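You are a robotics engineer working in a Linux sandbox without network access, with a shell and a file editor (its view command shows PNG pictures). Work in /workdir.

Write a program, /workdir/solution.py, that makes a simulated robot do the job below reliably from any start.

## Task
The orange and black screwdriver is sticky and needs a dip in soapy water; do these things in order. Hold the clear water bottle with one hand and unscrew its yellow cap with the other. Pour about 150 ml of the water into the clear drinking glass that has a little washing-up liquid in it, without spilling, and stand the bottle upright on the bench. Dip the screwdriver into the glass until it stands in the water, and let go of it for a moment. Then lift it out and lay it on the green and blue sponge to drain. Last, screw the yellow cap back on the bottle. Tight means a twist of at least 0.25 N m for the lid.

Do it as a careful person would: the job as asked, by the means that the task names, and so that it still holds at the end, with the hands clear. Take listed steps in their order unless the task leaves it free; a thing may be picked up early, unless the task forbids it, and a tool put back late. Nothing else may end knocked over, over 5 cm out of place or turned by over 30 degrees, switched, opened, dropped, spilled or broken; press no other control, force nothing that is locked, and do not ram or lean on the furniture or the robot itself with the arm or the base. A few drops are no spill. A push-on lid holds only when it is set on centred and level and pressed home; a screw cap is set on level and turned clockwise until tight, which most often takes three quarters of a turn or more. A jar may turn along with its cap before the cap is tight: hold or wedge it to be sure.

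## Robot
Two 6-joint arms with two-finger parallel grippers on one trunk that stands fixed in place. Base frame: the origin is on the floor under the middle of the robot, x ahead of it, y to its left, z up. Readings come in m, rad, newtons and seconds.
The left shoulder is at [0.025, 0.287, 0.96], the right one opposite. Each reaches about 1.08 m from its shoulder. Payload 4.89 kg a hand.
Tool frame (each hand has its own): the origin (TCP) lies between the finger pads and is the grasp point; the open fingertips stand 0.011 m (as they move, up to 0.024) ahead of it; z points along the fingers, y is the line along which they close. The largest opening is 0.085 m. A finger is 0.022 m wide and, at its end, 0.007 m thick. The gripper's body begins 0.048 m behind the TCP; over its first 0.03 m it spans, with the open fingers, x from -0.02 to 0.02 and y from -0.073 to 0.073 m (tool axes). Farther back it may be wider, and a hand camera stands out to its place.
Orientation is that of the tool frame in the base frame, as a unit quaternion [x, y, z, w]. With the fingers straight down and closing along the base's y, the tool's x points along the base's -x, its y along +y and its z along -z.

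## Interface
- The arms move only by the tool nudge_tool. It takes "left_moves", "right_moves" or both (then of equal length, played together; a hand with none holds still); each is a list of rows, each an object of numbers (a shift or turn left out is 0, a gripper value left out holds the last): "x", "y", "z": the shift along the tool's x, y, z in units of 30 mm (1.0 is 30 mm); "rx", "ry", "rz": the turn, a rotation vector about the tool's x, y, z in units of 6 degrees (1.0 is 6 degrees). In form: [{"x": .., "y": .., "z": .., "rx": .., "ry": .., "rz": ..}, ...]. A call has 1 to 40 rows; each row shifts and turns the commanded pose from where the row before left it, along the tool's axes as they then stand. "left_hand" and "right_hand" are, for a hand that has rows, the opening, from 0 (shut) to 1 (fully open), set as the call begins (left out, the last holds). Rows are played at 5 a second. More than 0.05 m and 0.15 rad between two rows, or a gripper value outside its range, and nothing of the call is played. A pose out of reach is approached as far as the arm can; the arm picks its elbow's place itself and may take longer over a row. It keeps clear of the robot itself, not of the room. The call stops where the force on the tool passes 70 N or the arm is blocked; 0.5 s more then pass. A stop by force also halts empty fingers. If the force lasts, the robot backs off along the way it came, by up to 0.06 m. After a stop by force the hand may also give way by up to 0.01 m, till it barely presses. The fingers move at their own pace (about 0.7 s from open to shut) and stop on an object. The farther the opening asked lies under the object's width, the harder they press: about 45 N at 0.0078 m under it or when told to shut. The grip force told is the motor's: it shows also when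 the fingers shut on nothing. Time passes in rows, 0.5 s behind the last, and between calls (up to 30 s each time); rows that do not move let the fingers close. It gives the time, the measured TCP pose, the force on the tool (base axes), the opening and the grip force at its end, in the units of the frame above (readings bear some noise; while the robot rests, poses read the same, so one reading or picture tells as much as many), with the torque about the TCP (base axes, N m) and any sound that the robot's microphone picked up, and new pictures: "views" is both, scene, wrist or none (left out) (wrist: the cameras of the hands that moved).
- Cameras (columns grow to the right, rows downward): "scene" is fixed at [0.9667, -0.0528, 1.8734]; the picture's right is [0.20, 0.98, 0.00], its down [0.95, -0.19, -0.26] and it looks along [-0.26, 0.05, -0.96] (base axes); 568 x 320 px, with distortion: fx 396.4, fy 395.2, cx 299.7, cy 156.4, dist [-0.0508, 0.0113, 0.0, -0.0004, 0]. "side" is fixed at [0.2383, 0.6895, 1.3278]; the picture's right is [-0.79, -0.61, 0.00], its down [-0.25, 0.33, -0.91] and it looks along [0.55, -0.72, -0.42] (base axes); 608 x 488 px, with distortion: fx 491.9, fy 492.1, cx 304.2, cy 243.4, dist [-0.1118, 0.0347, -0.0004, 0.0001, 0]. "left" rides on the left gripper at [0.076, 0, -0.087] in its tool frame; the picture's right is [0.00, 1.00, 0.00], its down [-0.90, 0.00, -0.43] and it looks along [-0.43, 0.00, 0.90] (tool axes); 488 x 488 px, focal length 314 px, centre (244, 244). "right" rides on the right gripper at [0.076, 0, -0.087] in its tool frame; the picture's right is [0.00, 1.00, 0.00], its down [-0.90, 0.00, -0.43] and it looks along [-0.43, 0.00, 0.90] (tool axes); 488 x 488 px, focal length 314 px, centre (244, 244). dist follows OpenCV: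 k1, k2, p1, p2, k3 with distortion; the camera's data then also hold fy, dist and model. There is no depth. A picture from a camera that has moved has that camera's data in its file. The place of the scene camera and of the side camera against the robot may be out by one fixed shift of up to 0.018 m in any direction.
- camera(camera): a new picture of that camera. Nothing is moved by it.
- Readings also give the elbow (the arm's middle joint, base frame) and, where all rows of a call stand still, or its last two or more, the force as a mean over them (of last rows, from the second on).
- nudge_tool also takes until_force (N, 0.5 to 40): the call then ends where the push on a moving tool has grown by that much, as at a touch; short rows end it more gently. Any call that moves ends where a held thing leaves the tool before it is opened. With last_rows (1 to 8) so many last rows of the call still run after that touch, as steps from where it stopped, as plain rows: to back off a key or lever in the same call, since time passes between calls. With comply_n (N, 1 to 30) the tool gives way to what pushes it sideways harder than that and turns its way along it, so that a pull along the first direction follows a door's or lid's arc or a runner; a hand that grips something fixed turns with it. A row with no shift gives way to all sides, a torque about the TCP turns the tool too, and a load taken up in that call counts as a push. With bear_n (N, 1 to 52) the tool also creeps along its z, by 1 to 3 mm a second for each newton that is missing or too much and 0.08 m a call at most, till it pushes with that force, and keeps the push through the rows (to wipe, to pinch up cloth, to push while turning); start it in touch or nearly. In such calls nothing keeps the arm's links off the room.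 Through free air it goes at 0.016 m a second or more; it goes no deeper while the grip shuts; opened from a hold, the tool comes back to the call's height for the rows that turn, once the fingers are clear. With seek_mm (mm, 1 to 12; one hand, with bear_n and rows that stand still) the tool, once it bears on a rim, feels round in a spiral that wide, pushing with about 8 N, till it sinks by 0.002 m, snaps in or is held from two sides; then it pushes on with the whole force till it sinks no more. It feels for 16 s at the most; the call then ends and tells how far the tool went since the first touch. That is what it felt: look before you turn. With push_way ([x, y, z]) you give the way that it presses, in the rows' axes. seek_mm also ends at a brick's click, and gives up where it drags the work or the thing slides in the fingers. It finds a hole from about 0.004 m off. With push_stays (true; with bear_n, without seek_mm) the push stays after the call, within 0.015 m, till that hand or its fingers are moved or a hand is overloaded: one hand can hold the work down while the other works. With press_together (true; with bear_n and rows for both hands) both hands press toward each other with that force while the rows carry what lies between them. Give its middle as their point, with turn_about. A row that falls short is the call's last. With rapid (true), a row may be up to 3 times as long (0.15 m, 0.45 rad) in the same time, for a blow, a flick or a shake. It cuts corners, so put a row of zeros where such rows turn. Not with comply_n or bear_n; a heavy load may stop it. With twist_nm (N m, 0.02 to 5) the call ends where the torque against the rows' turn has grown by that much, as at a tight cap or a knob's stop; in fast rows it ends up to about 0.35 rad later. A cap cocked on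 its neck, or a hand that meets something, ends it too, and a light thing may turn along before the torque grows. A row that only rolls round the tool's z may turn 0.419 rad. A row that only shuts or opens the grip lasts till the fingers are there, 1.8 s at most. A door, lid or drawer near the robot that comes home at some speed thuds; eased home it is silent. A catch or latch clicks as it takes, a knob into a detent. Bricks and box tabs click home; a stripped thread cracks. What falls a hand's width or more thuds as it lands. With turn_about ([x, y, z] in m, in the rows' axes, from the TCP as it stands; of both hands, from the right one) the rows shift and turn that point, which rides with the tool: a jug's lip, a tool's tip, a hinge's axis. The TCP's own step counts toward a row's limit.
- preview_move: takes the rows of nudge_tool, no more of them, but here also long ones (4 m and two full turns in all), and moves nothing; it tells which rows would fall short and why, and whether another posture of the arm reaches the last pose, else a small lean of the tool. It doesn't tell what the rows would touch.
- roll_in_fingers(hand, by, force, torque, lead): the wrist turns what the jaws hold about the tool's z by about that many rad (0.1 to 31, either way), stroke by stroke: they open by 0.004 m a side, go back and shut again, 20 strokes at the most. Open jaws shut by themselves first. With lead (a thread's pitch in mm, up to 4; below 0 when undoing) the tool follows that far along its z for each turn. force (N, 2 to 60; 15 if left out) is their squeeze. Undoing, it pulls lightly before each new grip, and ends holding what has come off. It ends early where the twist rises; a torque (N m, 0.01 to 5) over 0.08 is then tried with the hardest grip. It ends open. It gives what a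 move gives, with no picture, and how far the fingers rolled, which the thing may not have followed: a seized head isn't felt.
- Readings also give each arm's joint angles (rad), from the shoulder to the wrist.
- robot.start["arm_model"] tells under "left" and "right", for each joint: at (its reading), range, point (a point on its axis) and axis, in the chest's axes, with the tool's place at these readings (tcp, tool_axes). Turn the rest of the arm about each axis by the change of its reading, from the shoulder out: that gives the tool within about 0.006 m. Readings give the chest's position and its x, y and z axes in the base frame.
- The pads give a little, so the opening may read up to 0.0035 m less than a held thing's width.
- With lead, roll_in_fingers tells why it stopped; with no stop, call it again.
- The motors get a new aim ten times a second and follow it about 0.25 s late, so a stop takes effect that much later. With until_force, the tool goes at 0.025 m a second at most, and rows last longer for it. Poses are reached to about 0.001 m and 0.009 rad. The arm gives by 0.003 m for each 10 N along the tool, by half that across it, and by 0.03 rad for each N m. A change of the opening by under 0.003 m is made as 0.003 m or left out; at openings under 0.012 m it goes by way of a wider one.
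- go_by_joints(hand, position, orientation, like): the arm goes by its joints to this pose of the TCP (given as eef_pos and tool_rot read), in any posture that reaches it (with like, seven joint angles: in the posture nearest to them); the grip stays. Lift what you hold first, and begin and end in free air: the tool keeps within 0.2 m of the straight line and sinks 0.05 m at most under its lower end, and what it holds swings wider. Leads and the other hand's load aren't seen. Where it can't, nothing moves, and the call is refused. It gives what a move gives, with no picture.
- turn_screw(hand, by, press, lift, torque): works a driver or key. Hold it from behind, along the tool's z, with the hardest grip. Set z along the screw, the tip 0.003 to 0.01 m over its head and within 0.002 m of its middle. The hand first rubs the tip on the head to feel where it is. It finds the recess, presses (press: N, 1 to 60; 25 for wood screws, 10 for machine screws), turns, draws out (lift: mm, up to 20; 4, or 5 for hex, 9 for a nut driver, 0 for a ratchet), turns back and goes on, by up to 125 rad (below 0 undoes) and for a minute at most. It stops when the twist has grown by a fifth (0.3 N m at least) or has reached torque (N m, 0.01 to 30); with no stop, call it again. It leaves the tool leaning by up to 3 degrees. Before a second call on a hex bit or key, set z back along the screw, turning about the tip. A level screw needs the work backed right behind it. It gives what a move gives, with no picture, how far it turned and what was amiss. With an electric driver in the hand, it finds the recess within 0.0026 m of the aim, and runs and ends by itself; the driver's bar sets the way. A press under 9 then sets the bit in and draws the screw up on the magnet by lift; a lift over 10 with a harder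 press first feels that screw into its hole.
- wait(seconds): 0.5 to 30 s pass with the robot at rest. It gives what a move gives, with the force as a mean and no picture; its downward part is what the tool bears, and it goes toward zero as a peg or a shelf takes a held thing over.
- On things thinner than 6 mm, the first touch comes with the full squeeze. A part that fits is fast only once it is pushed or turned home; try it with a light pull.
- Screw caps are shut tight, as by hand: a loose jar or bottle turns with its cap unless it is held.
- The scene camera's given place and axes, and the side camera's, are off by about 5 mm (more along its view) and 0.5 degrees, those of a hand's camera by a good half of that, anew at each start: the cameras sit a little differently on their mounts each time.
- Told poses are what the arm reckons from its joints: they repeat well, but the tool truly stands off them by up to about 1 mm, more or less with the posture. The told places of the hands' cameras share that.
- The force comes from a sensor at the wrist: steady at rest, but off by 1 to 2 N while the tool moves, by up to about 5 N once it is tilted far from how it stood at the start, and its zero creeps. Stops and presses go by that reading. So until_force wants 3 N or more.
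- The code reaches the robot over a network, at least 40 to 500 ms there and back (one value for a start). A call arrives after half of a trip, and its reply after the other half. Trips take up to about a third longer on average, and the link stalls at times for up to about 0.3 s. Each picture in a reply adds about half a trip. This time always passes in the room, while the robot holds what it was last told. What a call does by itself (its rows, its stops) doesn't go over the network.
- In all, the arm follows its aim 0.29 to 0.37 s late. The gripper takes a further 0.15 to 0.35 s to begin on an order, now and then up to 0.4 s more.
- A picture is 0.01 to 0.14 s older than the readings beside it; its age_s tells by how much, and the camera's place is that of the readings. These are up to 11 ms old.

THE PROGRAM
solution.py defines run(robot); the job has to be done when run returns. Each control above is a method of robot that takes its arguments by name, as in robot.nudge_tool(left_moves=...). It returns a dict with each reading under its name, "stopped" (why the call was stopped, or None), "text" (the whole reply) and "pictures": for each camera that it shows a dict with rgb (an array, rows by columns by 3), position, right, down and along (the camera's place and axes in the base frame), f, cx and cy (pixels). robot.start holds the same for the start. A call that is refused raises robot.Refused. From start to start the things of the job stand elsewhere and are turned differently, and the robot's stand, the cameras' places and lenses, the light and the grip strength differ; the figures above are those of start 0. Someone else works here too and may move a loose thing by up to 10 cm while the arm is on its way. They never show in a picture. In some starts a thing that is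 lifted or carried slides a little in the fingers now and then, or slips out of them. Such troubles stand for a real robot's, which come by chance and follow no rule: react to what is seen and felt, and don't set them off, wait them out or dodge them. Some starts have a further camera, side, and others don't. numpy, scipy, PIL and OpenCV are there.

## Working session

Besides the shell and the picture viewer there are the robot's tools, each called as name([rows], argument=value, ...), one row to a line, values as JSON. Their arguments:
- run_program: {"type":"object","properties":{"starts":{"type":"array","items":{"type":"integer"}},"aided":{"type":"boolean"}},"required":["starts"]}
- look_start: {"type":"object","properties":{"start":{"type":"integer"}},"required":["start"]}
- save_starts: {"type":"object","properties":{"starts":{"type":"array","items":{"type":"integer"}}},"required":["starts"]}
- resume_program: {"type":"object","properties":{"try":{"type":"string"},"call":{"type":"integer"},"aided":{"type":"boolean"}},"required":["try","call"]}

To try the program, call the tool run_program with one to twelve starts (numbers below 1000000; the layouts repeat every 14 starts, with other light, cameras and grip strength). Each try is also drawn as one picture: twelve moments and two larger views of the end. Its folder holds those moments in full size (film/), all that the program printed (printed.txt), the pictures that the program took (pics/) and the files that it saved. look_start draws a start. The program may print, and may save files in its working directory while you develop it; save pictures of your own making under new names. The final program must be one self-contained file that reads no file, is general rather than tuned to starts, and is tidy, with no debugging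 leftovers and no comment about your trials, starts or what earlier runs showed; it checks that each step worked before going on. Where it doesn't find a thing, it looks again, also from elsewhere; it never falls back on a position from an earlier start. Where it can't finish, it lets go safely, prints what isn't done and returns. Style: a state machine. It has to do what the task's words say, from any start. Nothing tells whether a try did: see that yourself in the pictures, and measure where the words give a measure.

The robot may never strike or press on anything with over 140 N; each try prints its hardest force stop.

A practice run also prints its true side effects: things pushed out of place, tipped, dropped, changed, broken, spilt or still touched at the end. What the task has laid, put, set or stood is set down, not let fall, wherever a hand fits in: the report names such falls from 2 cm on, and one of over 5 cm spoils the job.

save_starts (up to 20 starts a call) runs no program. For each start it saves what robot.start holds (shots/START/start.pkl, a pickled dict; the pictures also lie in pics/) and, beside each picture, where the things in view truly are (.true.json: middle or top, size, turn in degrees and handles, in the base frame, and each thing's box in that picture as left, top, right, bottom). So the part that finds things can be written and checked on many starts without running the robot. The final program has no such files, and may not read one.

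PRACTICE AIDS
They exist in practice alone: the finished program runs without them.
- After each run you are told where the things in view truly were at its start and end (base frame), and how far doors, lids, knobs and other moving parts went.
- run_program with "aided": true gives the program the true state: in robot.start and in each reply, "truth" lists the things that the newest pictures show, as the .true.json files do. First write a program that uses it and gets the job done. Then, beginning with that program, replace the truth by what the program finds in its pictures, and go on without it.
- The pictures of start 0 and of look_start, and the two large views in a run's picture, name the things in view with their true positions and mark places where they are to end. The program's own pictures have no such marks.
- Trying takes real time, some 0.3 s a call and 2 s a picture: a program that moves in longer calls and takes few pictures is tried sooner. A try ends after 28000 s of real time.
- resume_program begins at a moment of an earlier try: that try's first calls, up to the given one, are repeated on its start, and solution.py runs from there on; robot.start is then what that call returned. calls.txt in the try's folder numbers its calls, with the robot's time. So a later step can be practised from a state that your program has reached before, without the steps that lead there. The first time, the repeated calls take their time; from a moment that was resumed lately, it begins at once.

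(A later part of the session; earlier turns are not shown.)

```bash
cd /workdir && cat src/2_sight.py
```

```text
# ---------------------------------------------------------------- sight

GRID_STEP, FAR = 0.004, 9.0
GRID = on_bench(np.stack(np.meshgrid(np.arange(0.4, 1.15, GRID_STEP), np.arange(-0.85, 0.85, GRID_STEP),
                                     indexing="ij"), axis=-1))


class View:
    """One picture as layers that tell how far each pixel has a colour, from 0 to 1.

    Colours count relative to the bench's, which takes out the light and the camera's cast.
    """

    def __init__(self, picture, tint, screens):
        self.camera = picture
        self.place = np.asarray(picture["position"], float)
        self.axes = np.array([picture[name] for name in ("right", "down", "along")], float)
        self.size = np.array(picture["rgb"].shape[1::-1])
        self.screen = self.depths_of(screens)
        logs = np.log(cv2.GaussianBlur(picture["rgb"].astype(np.float32), (0, 0), 0.7) + 6)
        red, blue, light = logs[..., 0] - logs[..., 1], logs[..., 2] - logs[..., 1], logs[..., 1]
        self.tint = tint or self._bench_tint(red, blue)
        red, blue = red - self.tint[0], blue - self.tint[1]
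        wooden = (np.abs(red) < 0.05) & (np.abs(blue) < 0.08)
        light = light - np.median(light[wooden] if wooden.any() else light)
        green = ramp(-red, 0.2, 0.5) * ramp(-blue, -0.15, 0.05)
        self.layers = {
            "red": red, "cool": blue, "light": light,
            "bare": (wooden & (np.abs(light + 0.1) < 0.5)).astype(np.float32),
            "yellow": ramp(-blue, 0.2, 0.7) * ramp(np.abs(red - 0.06), 0.24, 0.14),
            "orange": ramp(red, 0.08, 0.28) * ramp(red, 0.8, 0.6) * ramp(blue, -0.7, -0.45),
            "green": green,
            "blue": ramp(blue - 0.5 * red, 0.04, 0.2) * ramp(red, -0.5, -0.3),
            "black": ramp(-light, 0.1, 0.55) * ramp(blue - red, 0.0, 0.16) * (1 - green),
        }

    def depths_of(self, balls):
        """For each pixel, how far away the nearest of the spheres is that covers it."""
        depths = np.full(self.size[::-1], FAR, np.float32)
        local = (balls[:, :3] - self.place) @ self.axes.T
        for ball, radius in sorted(zip(local, balls[:, 3]), key=lambda pair: -pair[0][2]):
            if ball[2] > 1.2 * radius and length(ball[:2]) < 2 * ball[2]:
                side = unit(np.cross(ball, [0.3, 1.0, 0.0]))
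                circle = heading(around(16))[:, :2] @ [side, np.cross(unit(ball), side)]
                rim = self.project(self.place + (ball + radius * circle) @ self.axes)
                cv2.fillConvexPoly(depths, np.clip(rim, -3000, 3000).round().astype(np.int32), float(ball[2] - radius))
        return depths

    def _bench_tint(self, red, blue):
        spots = GRID[(np.abs(GRID[..., 0] - 0.76) < 0.08) & (np.abs(GRID[..., 1]) < 0.55)]
        pixels = self.project(spots[self.sees(spots)])
        if len(pixels) < 50:
            return float(np.median(red)), float(np.median(blue))
        return tuple(float(np.median(self._pick(layer, pixels))) for layer in (red, blue))

    def depth(self, points):
        return (points - self.place) @ self.axes[2]

    def scale(self, point):
        """Pixels to the metre at that point."""
        return self.camera["f"] / max(self.depth(point), 0.02)

    def project(self, points):
        local = (points - self.place) @ self.axes.T
        slope = np.clip(local[..., :2] / np.maximum(local[..., 2:], 1e-4), -30, 30)
        if "dist" in self.camera:
            k1, k2, _, _, k3 = self.camera["dist"]
            square = np.minimum(dot(slope, slope), 1.5)
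            slope = slope * (1 + square * (k1 + square * (k2 + square * k3)))
        focal = [self.camera["f"], self.camera.get("fy", self.camera["f"])]
        return slope * focal + [self.camera["cx"] - 0.5, self.camera["cy"] - 0.5]

    @staticmethod
    def _pick(image, pixels, order=1):
        return ndimage.map_coordinates(image, [pixels[..., 1], pixels[..., 0]], order=order, mode="nearest")

    def sample(self, layer, pixels):
        return self._pick(self.layers[layer], pixels)

    def sees(self, points):
        """Which points lie in the picture and are not behind the robot."""
        pixels, depth = self.project(points), self.depth(points)
        inside = np.all((pixels > 2) & (pixels < self.size - 3), axis=-1) & (depth > 0.02)
        return inside & (depth < self._pick(self.screen, pixels, order=0))

    def from_above(self, layer, height):
        """The layer as a map of the plane at that height over the bench."""
        points = GRID + height * UP
        return self.sample(layer, self.project(points)) * self.sees(points)

    def blobs(self, layer, height, radius, near, count=5):
        """Places at that height where a patch of the colour about that large stands out."""
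        plan = self.from_above(layer, height)
        width = 0.65 * radius / GRID_STEP
        score = ndimage.gaussian_filter(plan, width) - ndimage.gaussian_filter(plan, 2 * width)
        peaks = (score == ndimage.maximum_filter(score, round(2 * width) + 1)) & (score > 0.04)
        if near is not None:
            peaks &= length(level(GRID - near)) < 0.2
        return GRID[peaks][np.argsort(-score[peaks])[:count]]


# A mark is a stretch of a thing's outline: points in the thing's frame, their outward normals in
# the picture, the layer that shows it, and the width of the line if it is no edge but a line.
Mark = namedtuple("Mark", "layer points normals width", defaults=[0.0])
Sighting = namedtuple("Sighting", "pose quality distance")
SURE = 0.68


def hoops(profile, count=32):
    circle = heading(around(count))
    return np.vstack([radius * circle + along * UP for along, radius in profile])


def normals_of(tangents):
    return unit(tangents[:, ::-1] * [1, -1])


def outline(view, placed, cloud, count=48):
    """Points evenly spread round the silhouette of a convex cloud, and their normals."""
    pixels = view.project(apply(placed, cloud))
    loop = cv2.convexHull(pixels.astype(np.float32), returnPoints=False)[:, 0]
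    loop = np.append(loop, loop[0])
    walked = np.concatenate([[0], np.cumsum(length(np.diff(pixels[loop], axis=0)))])
    at = np.linspace(0, walked[-1], count, endpoint=False)
    spread = np.stack([np.interp(at, walked, column) for column in np.hstack([cloud, pixels])[loop].T], axis=-1)
    normals = normals_of(np.roll(spread[:, 3:], -1, axis=0) - np.roll(spread[:, 3:], 1, axis=0))
    return spread[:, :3], normals * np.sign(dot(normals, spread[:, 3:] - spread[:, 3:].mean(axis=0)))


def solid(layer, cloud):
    """The marks of a convex thing of one colour."""
    return lambda view, placed: [Mark(layer, *outline(view, placed, cloud))]


cap_marks = solid("yellow", hoops(CAP))
ring_marks = solid("yellow", hoops(RING))
capped_marks = solid("yellow", hoops(np.vstack([RING, CAP + [CAP_SEAT, 0]])))
sponge_marks = solid("green", np.array(
    [np.sign(spoke) * (np.array([SPONGE_SIZE[0], SPONGE_SIZE[1], 0]) / 2 - 0.008) * [1, 1, 0] + 0.008 * spoke + z * UP
     for spoke in heading(around(16) + 0.2) for z in (SPONGE_SIZE[2] - 0.007, SPONGE_SIZE[2])]))


def liquid_column(surface):
    heights = np.array([GLASS_FLOOR, surface])
    return np.column_stack([heights, np.interp(heights, *GLASS_INSIDE.T)])


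def glass_marks(surface):
    """The glass shows by the blue liquid that reaches up to surface, and by its thin dark rim."""
    def marks(view, placed):
        rim = outline(view, placed, hoops([[GLASS_RIM - 0.001, GLASS_RADIUS]]), 32)
        return [Mark("blue", *outline(view, placed, hoops(liquid_column(surface)))), Mark("light", *rim, 0.002)]
    return marks


def driver_marks(view, placed):
    points, normals = outline(view, placed, hoops(HANDLE, 24), 72)
    from_black = np.abs(points[:, 2] - np.mean(HANDLE_BANDS)) - np.ptp(HANDLE_BANDS) / 2
    marks = [Mark(layer, points[part], normals[part])
             for layer, part in (("orange", from_black > 0.002), ("black", from_black < -0.004))]
    forward = unit(np.diff(view.project(apply(placed, np.array([0 * UP, 0.1 * UP]))), axis=0))
    facing = bearing(apply(np.linalg.inv(placed), view.place[None])[0])
    for along, sign in zip(HANDLE_BANDS, (1, -1)):
        arc = np.interp(along, *HANDLE.T) * heading(facing + np.linspace(-0.9, 0.9, 7)) + along * UP
        marks.append(Mark("orange", arc, np.repeat(sign * forward, len(arc), axis=0)))
    shaft = np.linspace(0.115, DRIVER_LENGTH - 0.004, 16)[:, None] * UP
    return marks + [Mark("light", shaft, np.repeat(normals_of(forward), len(shaft), axis=0), 0.006)]


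def trace(view, placed, mark, reach):
    """Where across the mark, within reach, the picture shows it: offsets in pixels, and strengths."""
    points = apply(placed, mark.points)
    scale = view.scale(points.mean(axis=0))
    span = 2.0 + reach * scale
    offsets = np.linspace(-span, span, 2 * min(20, math.ceil(1.5 * span)) + 1)
    pixels = view.project(points)[:, None] + offsets[:, None] * mark.normals[:, None]

    def across(shift):
        return view.sample(mark.layer, pixels + shift * mark.normals[:, None])

    if mark.width:
        half = max(0.8, mark.width * scale / 2)
        core = np.stack([across(part * half) for part in (-0.5, 0.0, 0.5)])
        response = 3.0 * np.minimum(*(np.abs(core - across(side * (half + 2))).mean(axis=0) for side in (-1, 1)))
    else:
        half = max(2.0, 0.25 * span)
        response = (across(-half) + across(-half / 2) - across(half / 2) - across(half)) / 2
    best = np.argmax(response * (1 - 0.3 * np.abs(offsets) / span), axis=1)[:, None]
    strength = np.take_along_axis(response, best, axis=1)
    weights = np.maximum(response - 0.7 * strength, 0) * (np.abs(offsets - offsets[best]) <= 2 * half) + 1e-9
    return (weights * offsets).sum(axis=1) / weights.sum(axis=1), strength[:, 0]


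def fit(views, marks_of, guess, moves, reaches=(0.014, 0.008, 0.004, 0.004), trust=0.02):
    """Shift and turn a thing from its guessed pose until its marks lie on the pictures' edges.

    Each row of moves is a way in which it is free: a shift and a turn about its origin, in the
    base's axes. The quality is the share of the marks in view that the pictures bear out.
    """
    def posed(amounts):
        shift, turn = np.split(amounts @ moves, 2)
        axes = Rotation.from_rotvec(turn).as_matrix() @ guess[:3, :3]
        return pose(place_of(guess) + shift, axes[:, 2], axes[:, 0])

    amounts = np.zeros(len(moves))
    for reach in reaches:
        placed, rows, total = posed(amounts), [], 0
        nudged = np.stack([posed(amounts + 1e-4 * way) for way in np.eye(len(moves))])
        for view in views:
            for mark in marks_of(view, placed):
                total += len(mark.points)
                seen = view.sees(apply(placed, mark.points))
                if not seen.any():
                    continue
                mark = mark._replace(points=mark.points[seen], normals=mark.normals[seen])
                scale = view.scale(place_of(placed))
                offsets, strengths = trace(view, placed, mark, reach)
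                flow = view.project(apply(nudged, mark.points)) - view.project(apply(placed, mark.points))
                slopes = dot(flow, mark.normals)[..., 0].T / 1e-4
                spread = np.full(len(offsets), 0.7 + reach * scale / 4)
                rows.append(np.column_stack([offsets, strengths, spread, slopes]))
        if sum(map(len, rows)) < 0.3 * total / len(views):
            return Sighting(guess, 0.0, math.inf)
        rows = np.vstack(rows)
        (offsets, strengths, spread), slopes = rows[:, :3].T, rows[:, 3:]
        change = np.zeros(len(moves))
        for _ in range(6):
            weights = ramp(strengths, 0.2, 0.6) / (spread ** 2 + (offsets - slopes @ change) ** 2)
            stiffness = np.eye(len(moves)) / trust ** 2
            change = np.linalg.solve(slopes.T * weights @ slopes + stiffness,
                                     slopes.T * weights @ offsets - stiffness @ amounts)
        amounts = amounts + change
    agreed = ramp(strengths, 0.12, 0.35) * ramp(np.abs(offsets - slopes @ change) / spread, 2.2, 1.4)
    quality = agreed.sum() / max(len(agreed), 0.6 * total / len(views))
    placed = posed(amounts)
    return Sighting(placed, quality, min(length(place_of(placed) - view.place) for view in views))


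def shifts(*ways):
    return np.array([np.concatenate([way, np.zeros(3)]) for way in ways])


def turns(*ways):
    """Turns, sized so that a unit moves a point 0.1 m from the origin as far as a unit shift."""
    return np.array([np.concatenate([np.zeros(3), 10 * way]) for way in ways])


SLIDING = shifts(AHEAD, np.cross(UP, AHEAD))
SLIDING_AND_TURNING = np.vstack([SLIDING, turns(UP)])
LEANING = np.vstack([SLIDING, shifts(0.3 * UP), turns(AHEAD, np.cross(UP, AHEAD))])


def upright(place, yaw=0.0):
    return pose(on_bench(place), UP, heading(yaw))


def round_guesses(layer, height, radius):
    return lambda view, near: [upright(spot) for spot in view.blobs(layer, height, radius, near)]


def sponge_guesses(view, near):
    return [upright(spot, yaw) for spot in view.blobs("green", SPONGE_SIZE[2], 0.035, near, 3) for yaw in around(8)[:4]]


def lying_driver_guesses(height):
    """Any two orange patches as far apart as the handle's ends, with black between them."""
    def guesses(view, near):
        found = []
        for rear, front in itertools.permutations(view.blobs("orange", height, 0.012, near, 14) + height * UP, 2):
            if abs(length(front - rear) - 0.085) < 0.016 and view.sample("black", view.project((rear + front)[None] / 2)) > 0.25:
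                axis = unit(front - rear)
                found.append(axis_pose((rear + front) / 2 - 0.052 * axis, axis))
        return found
    return guesses


def locate(views, guesses, marks_of, moves, last=None):
    """The pose that the pictures bear out best, or None. If the last one is given, look only near it."""
    near = None if last is None else place_of(last)
    sightings = [[fit([view], marks_of, guess, moves) for guess in guesses(view, near) + [last] if guess is not None]
                 for view in views]

    def backers(sighting):
        for view, others in zip(views, sightings):
            alike = [other for other in others if length(place_of(other.pose - sighting.pose)) < 0.05]
            if alike:
                yield view, max(alike, key=lambda other: other.quality)

    good = [sighting for each in sightings for sighting in each if sighting.quality > SURE]
    if not good:
        return None
    best = max(good, key=lambda sighting: sum(max(0.0, other.quality - 0.45) for _, other in backers(sighting)))
    witnesses = [(view, other) for view, other in backers(best) if other.quality > SURE - 0.1]
    best = max((other for _, other in witnesses), key=lambda other: (other.quality - 0.4) / other.distance)
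    close = [view for view, other in witnesses if other.distance < 1.6 * best.distance]
    return fit(close, marks_of, best.pose, moves).pose if len(close) > 1 else best.pose


def water_level(before, after, glass, known):
    """How high the water stands: up to where the glass's far wall has changed its look."""
    heights = np.arange(known - 0.004, GLASS_RIM - 0.01, 0.0005)
    arc = heading(bearing(place_of(glass) - after.place) + np.linspace(-1.2, 1.2, 25))
    wall = place_of(glass) + np.interp(heights, *GLASS_INSIDE.T)[:, None, None] * arc + heights[:, None, None] * UP
    red, cool, light = (after.sample(layer, after.project(wall)) - before.sample(layer, before.project(wall))
                        for layer in ("red", "cool", "light"))
    change = ramp(np.sqrt(red ** 2 + cool ** 2 + (0.4 * light) ** 2), 0.04, 0.2).mean(axis=1)
    steps = -ndimage.gaussian_filter1d(change, 3, order=1, mode="nearest") * 3 * math.sqrt(2 * math.pi)
    return max(known, heights[np.argmax(steps)]) if steps.max() > 0.2 else known


def front_edge(views):
    """The x at which the bench's wood gives way to the redder floor, on the robot's side."""
    steps = np.zeros(len(GRID) - 6)
    for view in views:
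        seen = view.sees(GRID) & (np.abs(GRID[..., 1]) < 0.55)
        red, bare = view.from_above("red", 0.0), view.from_above("bare", 0.0)
        rise = np.clip(red[:-6] - red[6:], -0.05, 0.08) * bare[6:] * (seen[:-6] & seen[6:])
        steps += rise.sum(axis=1)
    return GRID[3 + np.argmax(ndimage.uniform_filter1d(steps, 5)), 0, 0]


def clutter_heights(views, things, top=0.11):
    """How high other things may stand at each place: no higher than where bare wood shows behind."""
    balls = np.vstack([carried(placed, balls_along(PROFILES[name], 0.008)) + [0, 0, 0, 0.004] if name in PROFILES
                       else [[*place_of(placed) + 0.016 * UP, 0.06]] for name, placed in things.items()])
    for view in views:
        view.layers["known"] = (view.depths_of(balls) < FAR).astype(np.float32)
        view.layers["unknown"] = 1 - view.layers["known"]
    filled, heights = np.ones(GRID.shape[:2], bool), np.zeros(GRID.shape[:2])
    for height in np.arange(8) * top / 8:
        bare, known, unknown = (np.max([view.from_above(layer, height) for view in views], axis=0)
                                for layer in ("bare", "known", "unknown"))
        filled &= (bare < 0.9) & ((unknown > 0.5) | (known < 0.5))
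        heights += top / 8 * ndimage.binary_opening(ndimage.binary_closing(filled), np.ones((3, 3)))
    return heights


class Eyes:
    """Takes the pictures, and keeps each camera's tint and how far it sits off its told place."""

    def __init__(self, rig):
        self.rig = rig
        self.tints, self.offsets = {}, {}

    def view(self, camera):
        picture = dict(self.rig.picture(camera))
        axes = np.array([picture[name] for name in ("right", "down", "along")])
        picture["position"] = picture["position"] + self.offsets.get(camera, np.zeros(3)) @ axes
        screens = np.vstack([arm.balls(arm.joints, arm.opening, None) for arm in self.rig.arms])
        view = View(picture, self.tints.get(camera), screens)
        self.tints[camera] = view.tint
        return view

    def correct(self, camera, view, shift):
        """Note that the camera truly stood off by this shift when it took the view."""
        self.offsets[camera] = self.offsets.get(camera, np.zeros(3)) + view.axes @ shift
```

```bash
cd /workdir && cat src/3_bench.py
```

```text
# ---------------------------------------------------------------- the bench and the planner

VOXEL = 2 * GRID_STEP
NO_BALLS = np.array([[0.0, 0.0, -9.0, 0.0]])
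Plan = namedtuple("Plan", "risk arm flipped path index balls")


def posts_of(name, placed):
    """Upright cylinders (x, y, top, radius) that cover a thing."""
    if name == "sponge":
        tops = apply(placed, np.array([[x, 0.0, SPONGE_SIZE[2]] for x in (-0.02, 0.02)]))
        return np.column_stack([tops, [0.038, 0.038]])
    profile = PROFILES[name]
    along = np.linspace(0, profile[-1, 0], math.ceil(profile[-1, 0] / 0.02) + 1)
    radii = np.interp(along, *profile.T)
    tops = apply(placed, np.outer(along, UP)) + np.outer(radii, UP) * length(level(placed[:3, 2]))
    return np.column_stack([tops, radii])


def gaps_to_posts(balls, posts):
    beside = np.hypot(balls[..., 0, None] - posts[:, 0], balls[..., 1, None] - posts[:, 1]) - posts[:, 3]
    above = balls[..., 2, None] - posts[:, 2]
    outside = np.hypot(np.maximum(beside, 0), np.maximum(above, 0))
    return (outside + np.minimum(np.maximum(beside, above), 0)).min(axis=-1) - balls[..., 3]


def hazard(gaps):
    """A cost for passing this close to something."""
    return np.where(gaps > -0.004, np.exp(-np.maximum(gaps, -0.004) / 0.008), math.inf)


def safest(plans):
    return min((plan for plan in plans if plan is not None), key=lambda plan: plan.risk, default=None)


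class Bench:
    """What stands where, and which ways that leaves open for an arm."""

    def __init__(self, rig):
        self.rig = rig
        self.things = {}
        self.edge = None
        self.room = None

    def chart(self, views):
        """Find the front edge, and how far each place is from the things that the job leaves alone."""
        self.edge = front_edge(views)
        heights = clutter_heights(views, self.things) * (GRID[..., 0] > self.edge + 0.015)
        heights = ndimage.maximum_filter(heights, 2)[1::2, 1::2]
        free = heights[..., None] < (np.arange(40) + 0.5) * VOXEL
        self.room = (ndimage.distance_transform_edt(free) - 0.5) * VOXEL

    @contextmanager
    def supposing(self, name, placed):
        """Plan as if the thing were in that pose, or with None as if it had been picked up."""
        before = dict(self.things)
        self.things.pop(name, None)
        if placed is not None:
            self.things[name] = placed
        try:
            yield
        finally:
            self.things.clear()
            self.things.update(before)

    def spots(self, step=0.04):
        """Places on the front part of the bench."""
        return on_bench(list(itertools.product(self.edge + np.arange(0.055, 0.3, step), np.arange(-0.52, 0.5, step))))

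    def gaps(self, balls, near=()):
        """The room round each sphere. The fingers and what they hold may touch what is named in near."""
        gaps = np.full(balls.shape[:-1], 1.0)
        if self.room is not None:
            cells = (balls[..., :3] - GRID[0, 0] - VOXEL / 4) / VOXEL
            gaps = ndimage.map_coordinates(self.room, np.moveaxis(cells, -1, 0), order=1, mode="nearest") - balls[..., 3]
        rooms = {name: gaps_to_posts(balls, posts_of(name, placed)) for name, placed in self.things.items()}
        rooms["bench"] = balls[..., 2] - balls[..., 3] - BENCH
        for name, room in rooms.items():
            part = slice(FIRST_PAD if name in near else None)
            gaps[..., part] = np.minimum(gaps[..., part], room[..., part])
        return gaps

    def plan(self, arm, flipped, paths, opening, load=None, near=(), others=None, costs=0.0):
        """The least risky of the paths, or None. Others are spheres to shun in place of the other arm."""
        joints = arm.solve(paths, flipped)
        freedom = arm.freedom(joints).min(axis=1)
        jumps = np.abs(np.diff(joints, axis=1)).max(axis=(1, 2), initial=0)
        usable = np.flatnonzero((freedom > 0) & (jumps < 1.8) & np.isfinite(costs))
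        if not len(usable):
            return None
        others = self.rig.other(arm).balls_now() if others is None else others
        balls = arm.balls(joints[usable], opening, load)
        gaps = np.minimum(self.gaps(balls, near), gaps_between(balls, others) - 0.015)
        risks = (hazard(gaps.min(axis=1)).sum(axis=1) + 2 * np.exp(-freedom[usable] / 0.01)
                 + 0.02 * np.abs(joints[usable, 0] - arm.joints).sum(axis=1)
                 + np.broadcast_to(costs, len(paths))[usable])
        best = np.argmin(risks)
        if math.isinf(risks[best]):
            return None
        return Plan(risks[best], arm, flipped, paths[usable[best]], usable[best], balls[best].reshape(-1, 4))

    def route(self, arm, goal, near=()):
        """Poses that lead to the goal: up and back as far as is needed, across, and down again."""
        def detours(end):
            inward = unit(level(arm.base - place_of(end)))
            return moved(end, np.array([lift * UP + pull * inward for pull in (0, 0.12)
                                        for lift in (0, 0.05, 0.12, 0.24)]))

        ways = course(arm.pose, detours(arm.pose)[:, None], detours(goal)[None], goal).reshape(-1, 4, 4, 4)
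        shares = np.concatenate([np.linspace(0, 1, 5)[1:], np.linspace(1, 2, 21)[1:], np.linspace(2, 3, 5)[1:]])
        blend = np.maximum(0, 1 - np.abs(shares[:, None] - np.arange(4)))
        joints = arm.solve(ways, arm.flipped)
        reachable = np.isfinite(joints).all(axis=(1, 2))
        turned, _ = arm.frames(blend @ joints[reachable])
        paths = moved(turned, blend @ place_of(ways[reachable]) - place_of(turned))
        joints = arm.solve(paths, arm.flipped)
        smooth = (arm.freedom(joints) > -0.005).all(axis=1) & (np.abs(np.diff(joints, axis=1)) < 0.7).all(axis=(1, 2))
        if not smooth.any():
            raise Setback(f"the {arm.name} hand cannot reach its goal")
        paths, balls = paths[smooth], arm.balls(joints[smooth], arm.opening, arm.load)

        def room_of(spheres):
            return np.minimum(self.gaps(spheres, near), gaps_between(spheres, self.rig.other(arm).balls_now()) - 0.015)

        gaps = room_of(balls)
        steps = length(np.diff(place_of(paths), axis=1, prepend=np.broadcast_to(place_of(arm.pose), (len(paths), 1, 3))))
        costs = steps.sum(axis=1) + (np.exp(-gaps / 0.01).sum(axis=2) * (steps + 0.005)).sum(axis=1) * 20
        best = np.argmin(costs)
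        if (gaps[best] < np.minimum(room_of(arm.balls_now()), gaps[best, -1]).clip(max=0) - 0.004).any():
            raise Setback(f"there is no free way for the {arm.name} hand")
        return paths[best]


# Paths for each kind of move. Those named after a thing are poses of that thing, not of the tool.

HOLD_HEIGHT, CAP_GRIP_HEIGHT = 0.095, 0.0245
ENTERING_LEAN, RESTING_LEAN, SPINS = 15 * DEG, 23 * DEG, 16
BOTTLE_GRIP = np.linalg.inv(pose(HOLD_HEIGHT * UP, AHEAD, UP))
CAP_GRIP = np.linalg.inv(pose(CAP_GRIP_HEIGHT * UP, -UP, AHEAD))


def spun(placed, angles):
    """The poses of a round thing turned about its own axis."""
    return placed @ pose(np.zeros(3), UP, heading(angles))


def holding(poses, grip):
    """The tool's poses for a thing's poses."""
    return poses @ np.linalg.inv(grip)


def side_approach(tool):
    """The hand comes in a little high, so that its camera keeps the bottle's neck in view."""
    return course(raised(backed(tool, 0.13), 0.04), raised(backed(tool, 0.062), 0.03), tool)


def cap_approach(place):
    """From above, with half a turn on the way, so that the camera sees the place from both sides."""
    yaws = around(8)[:, None] + np.array([0, 0.5, 1, 1]) * math.pi
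    heights = CAP_GRIP_HEIGHT + np.array([0.06, 0.06, 0.06, 0.0])
    return pose(place + np.outer(heights, UP), -UP, heading(yaws))


def driver_grips():
    """Ways to hold the handle such that the fingertips clear what it lies on, each with a cost."""
    for along, tilt, side in itertools.product((0.052, 0.066), np.array([-45, -25, 0, 25, 45]) * DEG, (1, -1)):
        way = np.array([math.cos(tilt), 0.0, math.sin(tilt)])
        depth = FINGERTIP - (HANDLE_RADIUS - 0.003 - FINGER_WIDTH / 2 * abs(math.sin(tilt))) / math.cos(tilt)
        cost = 0.8 * tilt ** 2 + 20 * abs(along - DRIVER_BALANCE)
        yield cost, np.linalg.inv(pose(along * UP - depth * way, way, side * UP))


def driver_in_glass(glass, lean):
    """Standing on its tip and leaning by that angle, toward each side in turn."""
    sides = heading(around(12))
    axes = -math.cos(lean) * UP - math.sin(lean) * sides
    tips = place_of(glass) + GLASS_FLOOR * UP - 0.057 * lean * sides
    return axis_pose(tips - DRIVER_LENGTH * axes, axes)


def driver_into(glass):
    """Tip first down to the floor, leaning nearly as it will when it rests on the rim."""
    standing = spun(driver_in_glass(glass, ENTERING_LEAN)[:, None], around(SPINS)).reshape(-1, 4, 4)
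    return course(backed(standing, 0.135), backed(standing, 0.06), standing)


def driver_onto(places, yaws):
    """Level, from above, with its balance over the place."""
    axes = heading(yaws)
    lying = pose(places[:, None] + HANDLE_RADIUS * UP - (DRIVER_BALANCE + 0.014) * axes, axes, -UP).reshape(-1, 4, 4)
    return course(raised(lying, 0.09), raised(lying, 0.03), lying)


def bottle_pouring(glass, way, side, tilts):
    """The bottle leaning toward way by each of the tilts, its lip as low over the glass as is safe."""
    tilts = np.asarray(tilts, float)[:, None]
    short = 0.008 + 0.11 * ramp(-tilts, -FIRST_TILT, 0.0)
    along = np.linspace(0, MOUTH, 60)
    back, bulge = along - MOUTH, np.interp(along, *BOTTLE.T) - LIP_RADIUS
    ahead, up = back * np.sin(tilts) + bulge * np.cos(tilts), back * np.cos(tilts) - bulge * np.sin(tilts)
    floor = 0.02 + (GLASS_RIM - 0.008) * ramp(ahead - short, -GLASS_RADIUS - 0.025, -GLASS_RADIUS - 0.012)
    lips = place_of(glass) - short * way + (floor - up).max(axis=1, keepdims=True) * UP
    axes, undersides = np.sin(tilts) * way + np.cos(tilts) * UP, np.cos(tilts) * way - np.sin(tilts) * UP
    return pose(lips - MOUTH * axes - LIP_RADIUS * undersides, axes, side * np.cross(UP, way))


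def viewpoints(target, distance, pitches):
    """Tool poses from which the hand's camera looks at the target, from all round, either way up."""
    yaws, pitches, ups = (each.ravel()[:, None] for each in np.meshgrid(around(24), pitches, (1, -1)))
    alongs = heading(yaws[:, 0]) * np.cos(pitches) - np.sin(pitches) * UP
    mount = pose(CAMERA_PLACE, np.array([-math.sin(CAMERA_TILT), 0.0, math.cos(CAMERA_TILT)]), AHEAD)
    return holding(pose(target - distance * alongs, alongs, ups * UP), mount), alongs


def bottle_capacity(tilts):
    """How much the bottle keeps at each tilt."""
    along = np.arange(0.002, MOUTH, 0.002)[:, None]
    radii, across = np.interp(along, *BOTTLE.T) - 0.001, np.arange(-0.032, 0.032, 0.0005)
    cells = 2 * np.sqrt(np.maximum(radii ** 2 - across ** 2, 0)) * 0.002 * 0.0005 * 1e6
    return np.array([cells[(along - MOUTH) * math.cos(tilt) < (across - LIP_RADIUS) * math.sin(tilt)].sum()
                     for tilt in tilts])


def glass_volume(surface):
    """How much the glass holds between the soap's level and that height."""
    low, high = np.interp([SOAP_LEVEL, surface], *GLASS_INSIDE.T)
    return 1e6 * math.pi * (surface - SOAP_LEVEL) * (low ** 2 + low * high + high ** 2) / 3
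```

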